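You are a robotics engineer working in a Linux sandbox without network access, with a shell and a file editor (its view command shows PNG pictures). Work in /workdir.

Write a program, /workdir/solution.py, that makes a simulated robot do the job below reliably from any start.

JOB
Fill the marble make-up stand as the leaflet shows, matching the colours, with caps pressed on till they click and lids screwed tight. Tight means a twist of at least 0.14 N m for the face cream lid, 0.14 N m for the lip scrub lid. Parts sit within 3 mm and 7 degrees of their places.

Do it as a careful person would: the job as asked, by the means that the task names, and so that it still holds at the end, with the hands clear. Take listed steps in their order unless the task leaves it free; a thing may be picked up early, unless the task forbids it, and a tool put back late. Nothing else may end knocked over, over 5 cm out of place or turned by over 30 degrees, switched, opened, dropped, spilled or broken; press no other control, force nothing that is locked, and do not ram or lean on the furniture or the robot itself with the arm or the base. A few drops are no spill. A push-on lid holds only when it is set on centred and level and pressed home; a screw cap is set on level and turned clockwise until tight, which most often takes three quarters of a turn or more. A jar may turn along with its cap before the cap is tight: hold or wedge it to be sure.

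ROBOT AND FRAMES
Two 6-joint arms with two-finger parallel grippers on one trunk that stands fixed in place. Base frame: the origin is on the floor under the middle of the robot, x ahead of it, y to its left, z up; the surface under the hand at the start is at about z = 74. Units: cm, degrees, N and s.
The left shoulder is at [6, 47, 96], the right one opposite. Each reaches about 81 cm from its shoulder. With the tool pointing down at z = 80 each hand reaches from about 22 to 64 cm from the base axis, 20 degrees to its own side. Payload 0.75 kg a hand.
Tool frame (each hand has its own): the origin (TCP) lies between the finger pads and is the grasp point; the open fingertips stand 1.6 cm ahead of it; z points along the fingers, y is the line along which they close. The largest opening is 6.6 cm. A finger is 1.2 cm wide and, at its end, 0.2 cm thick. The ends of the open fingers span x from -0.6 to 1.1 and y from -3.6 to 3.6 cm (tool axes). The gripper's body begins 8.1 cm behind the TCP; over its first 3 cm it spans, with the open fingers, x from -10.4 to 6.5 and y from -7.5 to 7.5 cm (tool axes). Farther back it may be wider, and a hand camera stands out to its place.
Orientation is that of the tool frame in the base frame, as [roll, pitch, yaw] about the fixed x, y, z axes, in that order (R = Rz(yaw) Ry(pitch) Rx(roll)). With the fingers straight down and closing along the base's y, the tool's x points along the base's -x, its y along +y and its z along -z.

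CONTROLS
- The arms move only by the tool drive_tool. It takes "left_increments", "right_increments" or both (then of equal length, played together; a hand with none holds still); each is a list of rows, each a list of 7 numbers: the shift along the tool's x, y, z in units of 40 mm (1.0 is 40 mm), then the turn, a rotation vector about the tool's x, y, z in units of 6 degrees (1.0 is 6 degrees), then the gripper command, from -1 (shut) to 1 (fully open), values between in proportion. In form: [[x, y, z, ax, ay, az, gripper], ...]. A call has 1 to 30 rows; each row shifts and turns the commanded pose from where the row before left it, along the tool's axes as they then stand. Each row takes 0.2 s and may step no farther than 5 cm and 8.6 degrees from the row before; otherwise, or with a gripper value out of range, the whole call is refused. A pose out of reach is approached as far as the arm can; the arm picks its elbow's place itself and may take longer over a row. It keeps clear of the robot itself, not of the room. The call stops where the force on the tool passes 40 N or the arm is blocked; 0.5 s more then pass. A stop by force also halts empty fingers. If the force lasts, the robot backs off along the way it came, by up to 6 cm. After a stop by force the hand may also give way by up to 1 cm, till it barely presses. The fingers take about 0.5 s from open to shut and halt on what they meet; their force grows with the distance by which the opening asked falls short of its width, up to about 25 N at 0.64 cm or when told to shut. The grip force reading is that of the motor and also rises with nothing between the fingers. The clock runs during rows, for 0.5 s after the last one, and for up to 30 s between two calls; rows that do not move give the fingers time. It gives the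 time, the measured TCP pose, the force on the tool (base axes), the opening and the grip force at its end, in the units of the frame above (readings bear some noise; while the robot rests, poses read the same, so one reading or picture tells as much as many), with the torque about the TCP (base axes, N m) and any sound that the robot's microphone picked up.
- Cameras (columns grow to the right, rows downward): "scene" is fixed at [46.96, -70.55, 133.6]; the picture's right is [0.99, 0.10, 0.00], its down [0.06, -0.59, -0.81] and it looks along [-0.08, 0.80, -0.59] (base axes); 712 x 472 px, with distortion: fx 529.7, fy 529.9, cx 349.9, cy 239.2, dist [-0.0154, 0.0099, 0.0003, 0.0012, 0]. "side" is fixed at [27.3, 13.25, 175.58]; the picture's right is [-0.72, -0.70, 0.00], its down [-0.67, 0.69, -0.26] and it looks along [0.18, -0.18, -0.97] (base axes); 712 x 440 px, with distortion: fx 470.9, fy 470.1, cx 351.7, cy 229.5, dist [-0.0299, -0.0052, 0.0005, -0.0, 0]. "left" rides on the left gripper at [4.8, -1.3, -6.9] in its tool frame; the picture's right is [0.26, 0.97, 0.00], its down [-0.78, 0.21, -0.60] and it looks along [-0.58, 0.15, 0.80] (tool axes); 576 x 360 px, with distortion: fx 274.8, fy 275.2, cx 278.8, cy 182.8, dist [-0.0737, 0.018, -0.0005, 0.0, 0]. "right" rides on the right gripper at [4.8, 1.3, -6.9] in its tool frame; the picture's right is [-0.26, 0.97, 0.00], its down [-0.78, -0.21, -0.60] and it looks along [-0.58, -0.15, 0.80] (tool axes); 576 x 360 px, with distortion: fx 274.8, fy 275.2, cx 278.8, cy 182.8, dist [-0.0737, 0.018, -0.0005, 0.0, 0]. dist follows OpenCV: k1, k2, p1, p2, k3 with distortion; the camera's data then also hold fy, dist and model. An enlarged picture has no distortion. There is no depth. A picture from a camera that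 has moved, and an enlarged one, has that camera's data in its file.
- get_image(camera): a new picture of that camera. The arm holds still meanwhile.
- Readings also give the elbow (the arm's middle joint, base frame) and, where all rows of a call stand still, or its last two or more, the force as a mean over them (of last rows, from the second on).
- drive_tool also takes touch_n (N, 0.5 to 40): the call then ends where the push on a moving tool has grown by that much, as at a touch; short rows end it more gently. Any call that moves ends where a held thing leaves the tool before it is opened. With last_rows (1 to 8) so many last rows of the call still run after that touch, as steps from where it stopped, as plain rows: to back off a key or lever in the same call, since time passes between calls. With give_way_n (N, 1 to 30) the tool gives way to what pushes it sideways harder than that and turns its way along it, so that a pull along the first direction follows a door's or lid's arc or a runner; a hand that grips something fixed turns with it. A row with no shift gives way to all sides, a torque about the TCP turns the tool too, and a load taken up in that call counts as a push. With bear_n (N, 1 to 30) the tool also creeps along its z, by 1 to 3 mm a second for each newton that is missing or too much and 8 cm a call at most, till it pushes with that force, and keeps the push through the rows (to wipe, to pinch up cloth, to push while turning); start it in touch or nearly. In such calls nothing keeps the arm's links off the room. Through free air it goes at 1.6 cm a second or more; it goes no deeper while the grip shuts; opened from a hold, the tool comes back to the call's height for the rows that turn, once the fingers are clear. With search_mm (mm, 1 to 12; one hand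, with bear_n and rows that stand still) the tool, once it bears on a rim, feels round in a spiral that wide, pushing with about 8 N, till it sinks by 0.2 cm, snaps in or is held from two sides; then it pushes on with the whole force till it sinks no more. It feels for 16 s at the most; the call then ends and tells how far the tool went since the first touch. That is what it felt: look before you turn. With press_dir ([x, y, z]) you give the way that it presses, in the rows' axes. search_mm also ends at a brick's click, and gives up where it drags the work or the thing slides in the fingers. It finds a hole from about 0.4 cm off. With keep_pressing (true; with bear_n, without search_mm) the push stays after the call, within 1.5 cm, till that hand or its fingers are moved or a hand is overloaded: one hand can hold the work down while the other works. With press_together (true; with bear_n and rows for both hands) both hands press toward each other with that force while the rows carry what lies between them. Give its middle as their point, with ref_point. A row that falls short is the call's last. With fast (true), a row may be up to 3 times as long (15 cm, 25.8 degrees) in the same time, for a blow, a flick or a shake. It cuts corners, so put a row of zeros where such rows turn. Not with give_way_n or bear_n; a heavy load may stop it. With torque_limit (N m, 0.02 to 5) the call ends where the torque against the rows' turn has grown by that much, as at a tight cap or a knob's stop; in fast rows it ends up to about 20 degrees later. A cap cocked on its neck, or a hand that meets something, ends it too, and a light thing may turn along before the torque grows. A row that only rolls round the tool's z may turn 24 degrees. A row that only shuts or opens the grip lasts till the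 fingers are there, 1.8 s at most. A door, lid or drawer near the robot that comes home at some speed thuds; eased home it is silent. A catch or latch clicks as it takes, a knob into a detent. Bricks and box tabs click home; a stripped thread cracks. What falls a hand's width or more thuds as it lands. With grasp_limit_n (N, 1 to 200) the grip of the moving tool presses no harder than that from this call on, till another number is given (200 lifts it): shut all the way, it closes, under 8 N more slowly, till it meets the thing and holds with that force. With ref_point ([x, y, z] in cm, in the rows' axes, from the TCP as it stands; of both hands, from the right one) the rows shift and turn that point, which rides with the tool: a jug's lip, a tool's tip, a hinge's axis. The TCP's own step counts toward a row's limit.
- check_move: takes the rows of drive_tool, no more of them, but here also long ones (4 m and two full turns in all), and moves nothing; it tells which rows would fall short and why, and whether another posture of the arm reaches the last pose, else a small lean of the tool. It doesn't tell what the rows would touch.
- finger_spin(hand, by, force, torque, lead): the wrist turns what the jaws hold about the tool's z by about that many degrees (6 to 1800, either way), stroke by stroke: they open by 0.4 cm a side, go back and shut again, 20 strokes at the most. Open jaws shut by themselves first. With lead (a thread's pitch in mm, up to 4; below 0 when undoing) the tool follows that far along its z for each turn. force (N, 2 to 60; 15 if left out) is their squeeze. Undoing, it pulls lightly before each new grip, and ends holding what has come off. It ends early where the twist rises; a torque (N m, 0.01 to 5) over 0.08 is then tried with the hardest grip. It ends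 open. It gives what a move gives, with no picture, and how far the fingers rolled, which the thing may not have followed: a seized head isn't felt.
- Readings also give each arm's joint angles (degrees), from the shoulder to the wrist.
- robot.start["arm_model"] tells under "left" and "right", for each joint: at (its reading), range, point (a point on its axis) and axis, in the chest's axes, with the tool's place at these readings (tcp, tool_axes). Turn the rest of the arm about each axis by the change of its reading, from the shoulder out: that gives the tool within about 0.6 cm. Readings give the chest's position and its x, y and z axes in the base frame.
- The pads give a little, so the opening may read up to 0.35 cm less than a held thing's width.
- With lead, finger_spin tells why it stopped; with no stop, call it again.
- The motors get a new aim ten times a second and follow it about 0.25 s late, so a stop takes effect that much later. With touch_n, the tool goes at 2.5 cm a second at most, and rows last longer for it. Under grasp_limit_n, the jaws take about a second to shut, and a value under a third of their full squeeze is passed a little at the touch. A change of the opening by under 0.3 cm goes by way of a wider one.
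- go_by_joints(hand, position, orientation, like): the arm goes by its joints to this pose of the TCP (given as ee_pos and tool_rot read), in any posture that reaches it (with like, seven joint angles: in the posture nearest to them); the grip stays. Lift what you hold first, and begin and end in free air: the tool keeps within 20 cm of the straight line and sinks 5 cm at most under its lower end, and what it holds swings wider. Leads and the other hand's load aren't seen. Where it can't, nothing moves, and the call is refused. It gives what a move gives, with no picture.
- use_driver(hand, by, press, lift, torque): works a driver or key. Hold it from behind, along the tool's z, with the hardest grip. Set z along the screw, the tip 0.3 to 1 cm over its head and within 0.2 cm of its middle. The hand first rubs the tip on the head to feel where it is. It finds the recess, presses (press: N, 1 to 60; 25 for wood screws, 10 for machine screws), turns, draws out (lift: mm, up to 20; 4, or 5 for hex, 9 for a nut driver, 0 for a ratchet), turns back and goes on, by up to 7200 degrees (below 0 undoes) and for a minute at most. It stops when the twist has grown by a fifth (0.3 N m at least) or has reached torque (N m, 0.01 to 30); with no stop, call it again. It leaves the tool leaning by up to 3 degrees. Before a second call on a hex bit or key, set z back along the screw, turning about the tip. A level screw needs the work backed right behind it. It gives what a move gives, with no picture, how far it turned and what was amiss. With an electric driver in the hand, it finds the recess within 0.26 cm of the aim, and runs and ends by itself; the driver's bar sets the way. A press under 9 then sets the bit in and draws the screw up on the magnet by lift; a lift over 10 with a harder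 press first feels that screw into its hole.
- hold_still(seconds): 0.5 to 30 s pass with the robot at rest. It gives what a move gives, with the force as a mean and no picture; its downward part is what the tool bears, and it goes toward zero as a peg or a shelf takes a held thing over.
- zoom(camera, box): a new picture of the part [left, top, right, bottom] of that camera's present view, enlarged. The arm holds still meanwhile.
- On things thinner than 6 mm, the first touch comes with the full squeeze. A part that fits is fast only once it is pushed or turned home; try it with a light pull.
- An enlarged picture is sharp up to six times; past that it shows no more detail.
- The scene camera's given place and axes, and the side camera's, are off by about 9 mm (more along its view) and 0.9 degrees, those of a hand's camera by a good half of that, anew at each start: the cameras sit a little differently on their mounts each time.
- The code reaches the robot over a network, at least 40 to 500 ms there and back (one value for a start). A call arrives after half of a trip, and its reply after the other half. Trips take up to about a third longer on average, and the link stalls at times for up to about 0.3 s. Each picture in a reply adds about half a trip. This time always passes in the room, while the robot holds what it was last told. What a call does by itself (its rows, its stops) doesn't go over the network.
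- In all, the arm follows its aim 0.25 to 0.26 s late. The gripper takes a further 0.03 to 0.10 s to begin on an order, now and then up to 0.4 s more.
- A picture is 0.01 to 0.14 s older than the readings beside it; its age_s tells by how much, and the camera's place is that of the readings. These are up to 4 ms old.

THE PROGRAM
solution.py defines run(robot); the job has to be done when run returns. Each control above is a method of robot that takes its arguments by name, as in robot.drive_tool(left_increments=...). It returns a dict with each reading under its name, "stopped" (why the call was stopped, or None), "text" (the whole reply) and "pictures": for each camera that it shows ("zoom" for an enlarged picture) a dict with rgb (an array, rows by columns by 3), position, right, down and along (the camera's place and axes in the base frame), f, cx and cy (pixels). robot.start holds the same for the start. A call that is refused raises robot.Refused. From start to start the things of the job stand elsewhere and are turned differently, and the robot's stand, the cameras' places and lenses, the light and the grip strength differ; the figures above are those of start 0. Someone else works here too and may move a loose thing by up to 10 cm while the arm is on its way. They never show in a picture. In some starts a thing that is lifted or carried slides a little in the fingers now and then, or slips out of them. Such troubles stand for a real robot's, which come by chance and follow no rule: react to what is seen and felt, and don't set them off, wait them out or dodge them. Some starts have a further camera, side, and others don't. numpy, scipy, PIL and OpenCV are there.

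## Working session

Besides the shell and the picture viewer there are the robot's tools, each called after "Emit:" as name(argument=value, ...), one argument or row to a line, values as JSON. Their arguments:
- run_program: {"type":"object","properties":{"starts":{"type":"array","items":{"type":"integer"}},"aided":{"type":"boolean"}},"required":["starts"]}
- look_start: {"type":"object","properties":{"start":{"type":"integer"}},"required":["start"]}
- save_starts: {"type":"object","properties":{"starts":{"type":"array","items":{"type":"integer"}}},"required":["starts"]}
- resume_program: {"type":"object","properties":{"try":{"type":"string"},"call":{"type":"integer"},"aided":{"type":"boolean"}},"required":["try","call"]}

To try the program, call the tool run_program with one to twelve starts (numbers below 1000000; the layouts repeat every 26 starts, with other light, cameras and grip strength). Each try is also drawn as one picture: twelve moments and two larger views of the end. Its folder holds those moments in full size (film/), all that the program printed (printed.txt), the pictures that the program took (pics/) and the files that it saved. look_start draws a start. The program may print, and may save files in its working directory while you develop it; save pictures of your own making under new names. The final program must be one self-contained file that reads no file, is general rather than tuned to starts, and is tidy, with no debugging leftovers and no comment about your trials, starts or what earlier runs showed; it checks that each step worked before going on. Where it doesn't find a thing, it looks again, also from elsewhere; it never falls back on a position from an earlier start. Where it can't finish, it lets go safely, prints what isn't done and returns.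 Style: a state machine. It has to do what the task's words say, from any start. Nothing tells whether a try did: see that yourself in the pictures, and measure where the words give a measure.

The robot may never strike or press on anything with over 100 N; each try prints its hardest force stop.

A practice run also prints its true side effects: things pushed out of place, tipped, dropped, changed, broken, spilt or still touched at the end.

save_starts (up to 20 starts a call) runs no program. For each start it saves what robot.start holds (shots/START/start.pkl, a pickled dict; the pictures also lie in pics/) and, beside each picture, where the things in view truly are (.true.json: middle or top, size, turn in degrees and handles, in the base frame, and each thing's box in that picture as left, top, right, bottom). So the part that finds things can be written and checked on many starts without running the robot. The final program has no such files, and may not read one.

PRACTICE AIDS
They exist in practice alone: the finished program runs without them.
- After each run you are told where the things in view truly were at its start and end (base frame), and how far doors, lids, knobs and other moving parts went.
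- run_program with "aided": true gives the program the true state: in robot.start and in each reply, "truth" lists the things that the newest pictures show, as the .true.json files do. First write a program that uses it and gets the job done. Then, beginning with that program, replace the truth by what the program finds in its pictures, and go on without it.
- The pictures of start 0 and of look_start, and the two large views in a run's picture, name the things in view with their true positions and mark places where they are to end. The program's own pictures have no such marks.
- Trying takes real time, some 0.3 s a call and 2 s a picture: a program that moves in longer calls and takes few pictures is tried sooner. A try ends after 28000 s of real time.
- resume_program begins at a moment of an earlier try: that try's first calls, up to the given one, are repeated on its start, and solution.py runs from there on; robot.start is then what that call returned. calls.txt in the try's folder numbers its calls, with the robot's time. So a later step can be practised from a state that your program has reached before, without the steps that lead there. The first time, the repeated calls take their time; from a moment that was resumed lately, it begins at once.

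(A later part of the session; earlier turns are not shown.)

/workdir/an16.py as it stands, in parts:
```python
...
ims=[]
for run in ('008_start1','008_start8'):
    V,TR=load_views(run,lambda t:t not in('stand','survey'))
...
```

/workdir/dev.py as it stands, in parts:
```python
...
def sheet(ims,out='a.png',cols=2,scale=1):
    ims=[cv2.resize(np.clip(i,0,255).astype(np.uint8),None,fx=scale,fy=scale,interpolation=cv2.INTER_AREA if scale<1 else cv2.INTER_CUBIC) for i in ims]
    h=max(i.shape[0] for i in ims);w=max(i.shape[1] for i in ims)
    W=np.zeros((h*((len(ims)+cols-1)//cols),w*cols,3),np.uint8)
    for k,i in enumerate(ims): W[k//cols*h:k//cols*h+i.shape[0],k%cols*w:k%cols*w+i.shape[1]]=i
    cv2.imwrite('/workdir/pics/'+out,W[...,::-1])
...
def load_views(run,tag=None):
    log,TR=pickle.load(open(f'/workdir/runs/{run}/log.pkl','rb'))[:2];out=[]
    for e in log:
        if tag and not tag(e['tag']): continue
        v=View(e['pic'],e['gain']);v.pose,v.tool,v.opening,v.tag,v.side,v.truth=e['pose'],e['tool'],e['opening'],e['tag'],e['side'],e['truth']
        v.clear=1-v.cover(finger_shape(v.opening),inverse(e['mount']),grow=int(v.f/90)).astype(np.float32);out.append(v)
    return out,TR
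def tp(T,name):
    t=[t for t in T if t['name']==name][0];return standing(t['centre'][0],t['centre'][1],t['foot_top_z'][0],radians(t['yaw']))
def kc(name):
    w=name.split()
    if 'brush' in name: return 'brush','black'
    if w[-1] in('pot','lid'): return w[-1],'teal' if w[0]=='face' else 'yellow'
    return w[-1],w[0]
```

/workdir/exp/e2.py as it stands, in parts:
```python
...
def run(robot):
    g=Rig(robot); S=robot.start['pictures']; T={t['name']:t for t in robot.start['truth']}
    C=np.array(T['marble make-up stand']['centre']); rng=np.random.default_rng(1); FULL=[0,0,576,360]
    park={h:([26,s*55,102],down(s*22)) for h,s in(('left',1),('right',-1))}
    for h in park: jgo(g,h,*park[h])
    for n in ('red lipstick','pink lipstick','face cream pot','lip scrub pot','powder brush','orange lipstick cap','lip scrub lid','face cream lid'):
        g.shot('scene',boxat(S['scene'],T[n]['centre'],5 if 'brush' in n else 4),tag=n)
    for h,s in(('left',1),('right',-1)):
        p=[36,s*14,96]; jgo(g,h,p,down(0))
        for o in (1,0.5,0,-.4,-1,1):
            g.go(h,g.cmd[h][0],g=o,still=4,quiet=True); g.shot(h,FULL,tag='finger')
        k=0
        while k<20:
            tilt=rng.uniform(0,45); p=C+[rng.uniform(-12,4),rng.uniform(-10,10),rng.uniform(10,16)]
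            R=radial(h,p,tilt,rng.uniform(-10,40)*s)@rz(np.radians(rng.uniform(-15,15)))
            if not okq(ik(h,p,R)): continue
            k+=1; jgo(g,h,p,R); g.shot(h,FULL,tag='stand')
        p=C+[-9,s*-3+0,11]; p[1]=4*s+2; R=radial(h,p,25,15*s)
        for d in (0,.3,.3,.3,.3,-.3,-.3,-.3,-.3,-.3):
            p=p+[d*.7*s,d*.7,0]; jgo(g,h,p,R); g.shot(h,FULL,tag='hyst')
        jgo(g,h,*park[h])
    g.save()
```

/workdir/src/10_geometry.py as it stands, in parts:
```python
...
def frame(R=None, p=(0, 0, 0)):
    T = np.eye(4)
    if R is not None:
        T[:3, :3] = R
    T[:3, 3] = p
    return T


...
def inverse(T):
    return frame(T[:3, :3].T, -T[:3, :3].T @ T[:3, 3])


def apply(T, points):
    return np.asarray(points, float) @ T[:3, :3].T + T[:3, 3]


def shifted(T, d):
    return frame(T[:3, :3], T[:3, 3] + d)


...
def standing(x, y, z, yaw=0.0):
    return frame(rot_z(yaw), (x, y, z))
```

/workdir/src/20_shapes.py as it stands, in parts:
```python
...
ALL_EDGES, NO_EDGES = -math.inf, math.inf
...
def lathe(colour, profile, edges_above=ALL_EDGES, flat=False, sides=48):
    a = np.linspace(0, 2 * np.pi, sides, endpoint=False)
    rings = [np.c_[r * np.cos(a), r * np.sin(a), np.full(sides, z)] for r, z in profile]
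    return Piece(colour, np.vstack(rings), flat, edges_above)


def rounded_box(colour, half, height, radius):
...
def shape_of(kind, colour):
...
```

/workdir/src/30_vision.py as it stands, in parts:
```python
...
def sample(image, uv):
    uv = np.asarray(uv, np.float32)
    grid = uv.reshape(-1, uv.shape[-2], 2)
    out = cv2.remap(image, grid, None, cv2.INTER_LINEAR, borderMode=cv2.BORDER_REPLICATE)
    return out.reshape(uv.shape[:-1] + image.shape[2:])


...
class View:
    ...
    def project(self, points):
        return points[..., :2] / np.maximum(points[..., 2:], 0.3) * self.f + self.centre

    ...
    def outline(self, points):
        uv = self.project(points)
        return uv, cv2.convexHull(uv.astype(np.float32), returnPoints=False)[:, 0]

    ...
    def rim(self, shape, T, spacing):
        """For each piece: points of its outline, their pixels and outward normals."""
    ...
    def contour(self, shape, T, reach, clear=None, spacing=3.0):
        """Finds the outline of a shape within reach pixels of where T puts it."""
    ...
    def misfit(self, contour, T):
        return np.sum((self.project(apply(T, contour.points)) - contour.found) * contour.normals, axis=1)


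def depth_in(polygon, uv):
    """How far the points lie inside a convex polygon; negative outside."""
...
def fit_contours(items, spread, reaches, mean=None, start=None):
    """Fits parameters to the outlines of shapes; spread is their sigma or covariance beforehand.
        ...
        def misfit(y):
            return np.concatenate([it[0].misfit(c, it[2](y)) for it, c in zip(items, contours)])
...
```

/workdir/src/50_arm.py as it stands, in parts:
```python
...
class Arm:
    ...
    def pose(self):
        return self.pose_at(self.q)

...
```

View /workdir/pics/a.png

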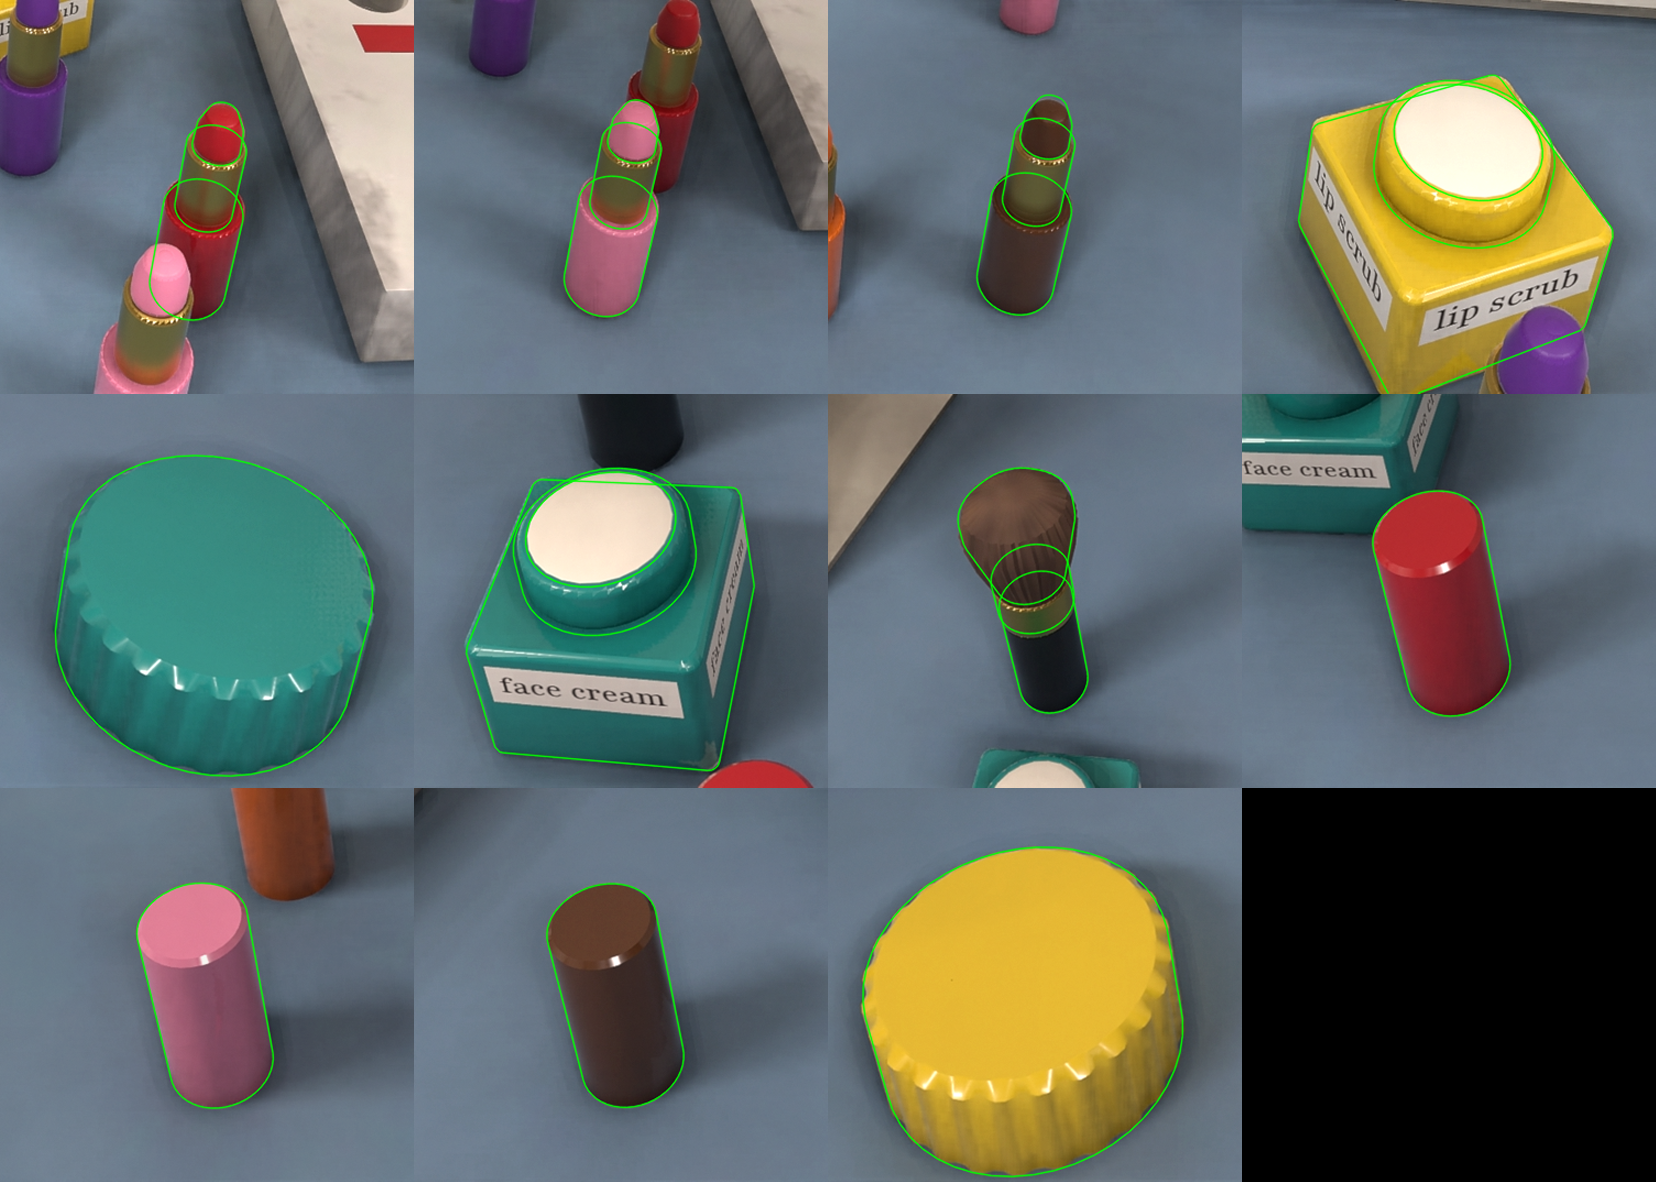

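```bash
cd /workdir; cat > an17.py <<'E'
from dev import *
V,TR=load_views('008_start1',lambda t:t in('red lipstick cap','brown lipstick cap','pink lipstick cap','face cream pot'))
ims=[]
for v in V:
    T=tp(TR,v.tag);sh=shape_of(*kc(v.tag));pose=lambda x:inverse(v.pose)@shifted(T,x[:3])@standing(0,0,0,x[3])
    f=fit_contours([(v,sh,pose,v.clear)],[.5,.5,.3,.05],(25,12,6,3,2))
    piece,pts,px,nn=next(v.rim(sh,pose(f.x),2))
    L=px[:,None]+np.arange(-14,15)[None,:,None]*nn[:,None]
    strip=sample(v.rgb,L).transpose(1,0,2)*1.4;m=np.repeat(sample(v.maps[piece.colour],L).T[...,None],3,2)*255
    c=v.contour(sh[:1],pose(f.x),5,spacing=2);r=-v.misfit(c,pose(f.x))
    im=cv2.resize(np.vstack([strip,m]),None,fx=8,fy=5,interpolation=cv2.INTER_NEAREST)
    for p,ri in zip(c.points,r):
        i=np.argmin(norm(pts-p,axis=1));cv2.circle(im,(i*8+4,int((14.5+ri)*5)),2,(0,255,0),-1)
    im[72]=255;ims.append(im)
sheet(ims,cols=1)
E
python3 an17.py
```

```text
(no output)
```

View /workdir/pics/a.png

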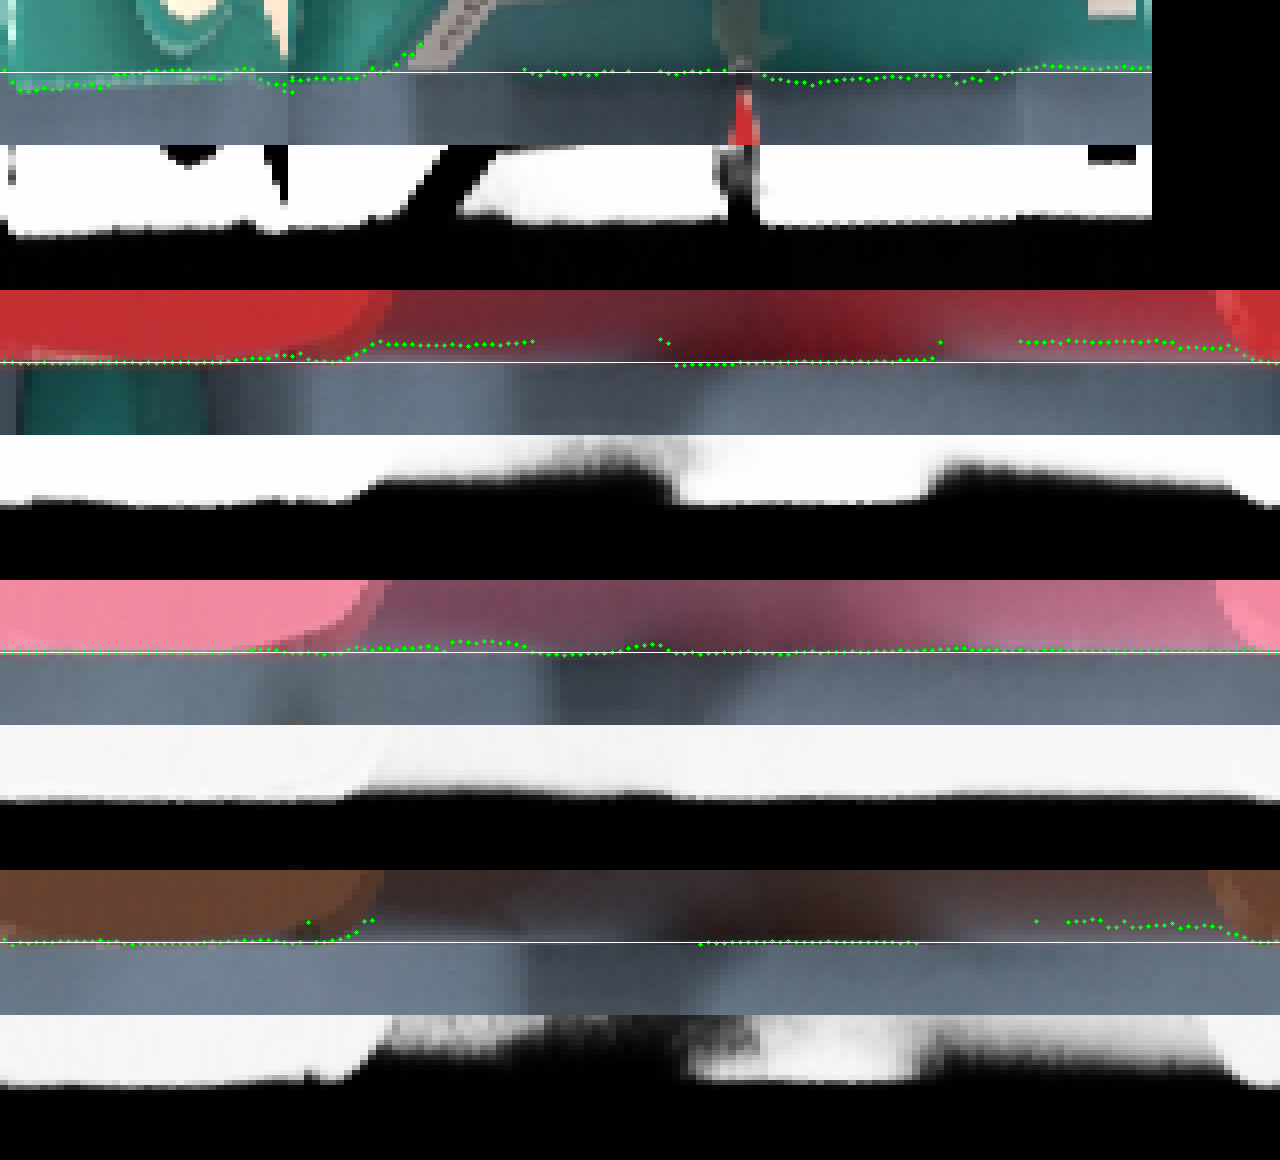

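```bash
cd /workdir; cat >> src/30_vision.py <<'E'


def squeezed(T, share):
    """A round thing's pose in the camera, made slimmer: its glossy flanks mirror what lies behind."""
    across = np.cross(T[:3, 2], T[:3, 3])
    across /= norm(across) + 1e-9
    return frame(T[:3, :3] - share * np.outer(across, across @ T[:3, :3]), T[:3, 3])
E
cat > an18.py <<'E'
from dev import *
from scipy.optimize import minimize
V=[]
for run in ('008_start1','008_start8'):
    W,TR=load_views(run,lambda t:t not in('stand','survey'))
    for v in W:
        v.T=tp(TR,v.tag);v.maps={k:m.astype(np.float32) for k,m in v.maps.items()};V.append(v)
SH={'pot':(lambda c,p:[rounded_box(c,p[0],p[1],p[2]),lathe(c,[(p[3],p[1]),(p[3],p[4]-.15),(p[3]-.15,p[4])]),lathe('grey',[(p[5],p[6])],flat=True)],[2.1,2.9,.2,1.55,3.65,1.3,3.7]),
 'lid':(lambda c,p:[lathe(c,[(p[0],0),(p[0],p[1]-.1),(p[0]-p[2],p[1])])],[1.93,1.5,.1]),
 'lipstick':(lambda c,p:[lathe(c,[(1-p[0],0),(1-.3*p[0],.3*p[0]),(1,p[0]),(1,p[1]-.1),(.9,p[1])]),lathe('yellow',[(.74,p[1]),(.74,5.1)],NO_EDGES),lathe(c,[(p[2],5.1),(p[2],p[3]),(p[4],p[5]-.2),(p[6],p[5])])],[.1,3,.56,5.5,.38,6.3,.15]),
 'brush':(lambda c,p:[lathe('black',[(p[0]-.1,0),(p[0],.1),(p[0],p[1])]),lathe('yellow',[(1.15,p[1]),(1.15,4.9)],NO_EDGES),lathe('brown',[(1.05,4.9),(p[2],6.2),(p[3],p[4]),(p[5],7.8),(.3,8.1)])],[1.1,3.7,1.5,1.65,7.1,1.25])}
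for kind,(mk,p) in SH.items():
    W=[v for v in V if kc(v.tag)[0]==kind];p=np.array(p,float);p0=p.copy();sq=.05 if kind in('lipstick','brush') else 1e-4
    X={id(v):None for v in W}
    def po(v): return lambda x:squeezed(inverse(v.pose)@shifted(v.T,x[:3])@standing(0,0,0,x[3]),x[4])
    for it in range(5):
        obs=[]
        for v in W:
            sh=mk(kc(v.tag)[1],p);f=fit_contours([(v,sh,po(v),v.clear)],[.5,.5,.04,.05,sq],(25,12,6,4) if it==0 else (5,4),start=X[id(v)]);X[id(v)]=f.x
            c=v.contour(sh,po(v)(f.x),5);obs.append(c)
            if it==4: print(' ',v.tag,(f.x[:3]*10).round(1),f.x[4].round(3),round(f.share,2))
        def res(y):
            o=[]
            for k,(v,c) in enumerate(zip(W,obs)):
                sh=mk('x',y[:len(p)]);T=po(v)(y[len(p)+5*k:len(p)+5*k+5]);sh0=mk('x',p)
                for j,(pc,pc0) in enumerate(zip(sh,sh0)):
                    if pc.edges_above==NO_EDGES: continue
                    key=(it,k,j)
                    if key not in cache:
                        uv,h=v.outline(apply(po(v)(X[id(v)]),pc0.points));cache[key]=np.abs(depth_in(uv[h],v.project(apply(po(v)(X[id(v)]),c.points))))<.05
                    uv,h=v.outline(apply(T,pc.points));o.append(depth_in(uv[h],c.found[cache[key]]))
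                o.append(y[len(p)+5*k:len(p)+5*k+5]/[.5,.5,.04,.05,sq])
            return np.r_[np.concatenate(o),(y[:len(p)]-p0)/.1]
        cache={};y=least_squares(res,np.concatenate([p]+[X[id(v)] for v in W]),loss='cauchy',max_nfev=6,diff_step=None).x;p=y[:len(p)]
        for k,v in enumerate(W): X[id(v)]=y[len(p)+5*k:len(p)+5*k+5]
    print(kind,p.round(2))
E
time python3 an18.py
```

```text
  lip scrub pot [-0.2  0.3 -0.2] -0.0 0.94
  face cream pot [0.2 0.3 0.6] 0.0 0.94
  lip scrub pot [-0.5  0.6 -0.1] -0.0 1.0
  face cream pot [2.3 0.7 1.9] 0.0 0.92
pot [2.1  2.98 0.33 1.48 3.86 1.29 3.79]
  face cream lid [ 2.5  0.  -0.1] -0.0 0.89
  lip scrub lid [1.7 1.1 0.4] -0.0 0.86
  face cream lid [ 0.7  0.7 -0.3] 0.0 0.89
  lip scrub lid [4.9 2.6 1.5] -0.0 0.84
lid [1.98 1.39 0.08]
  red lipstick [1.7 0.1 0.1] 0.041 0.66
  pink lipstick [ 2.7 -0.2 -0.1] -0.002 0.99
  brown lipstick [2.7 0.1 0.2] 0.031 0.6
  red lipstick [ 0.8 -2.8  0.8] 0.112 0.62
  pink lipstick [ 2.1 -2.7  0.3] 0.003 0.98
  brown lipstick [ 0.8 -0.8 -0.1] 0.025 0.6
lipstick [0.   3.21 0.61 5.54 0.45 6.27 0.15]
  powder brush [ 0.3  0.2 -0. ] -0.028 0.97
  powder brush [3.1 3.1 0.7] -0.03 0.98
brush [1.02 3.7  1.47 1.63 7.12 1.43]
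real	0m50.602s
user	0m48.102s
sys	0m0.725s
```

```bash
cd /workdir; cat >> dev.py <<'E'
PAL=dict(table=(60,80,140),grey=(200,200,200),black=(0,0,0),teal=(0,200,180),purple=(140,0,200),pink=(255,150,200),red=(255,0,0),orange=(255,140,0),brown=(110,60,20),yellow=(255,255,0))
def classes(v): return sum(v.maps[k][...,None].astype(np.float32)*np.array(c) for k,c in PAL.items())*(.5+.5*v.clear[...,None])
E
python3 - <<'E'
from dev import *
ims=[]
for run,ks in (('008_start1',(0,1,6)),('008_start8',(2,5,7))):
    V,TR=load_views(run,lambda t:t=='survey')
    for k in ks: ims+=[V[k].rgb[:230]*1.3,classes(V[k])[:230]]
sheet(ims,cols=2,scale=1.2)
E
```

```text
(no output)
```

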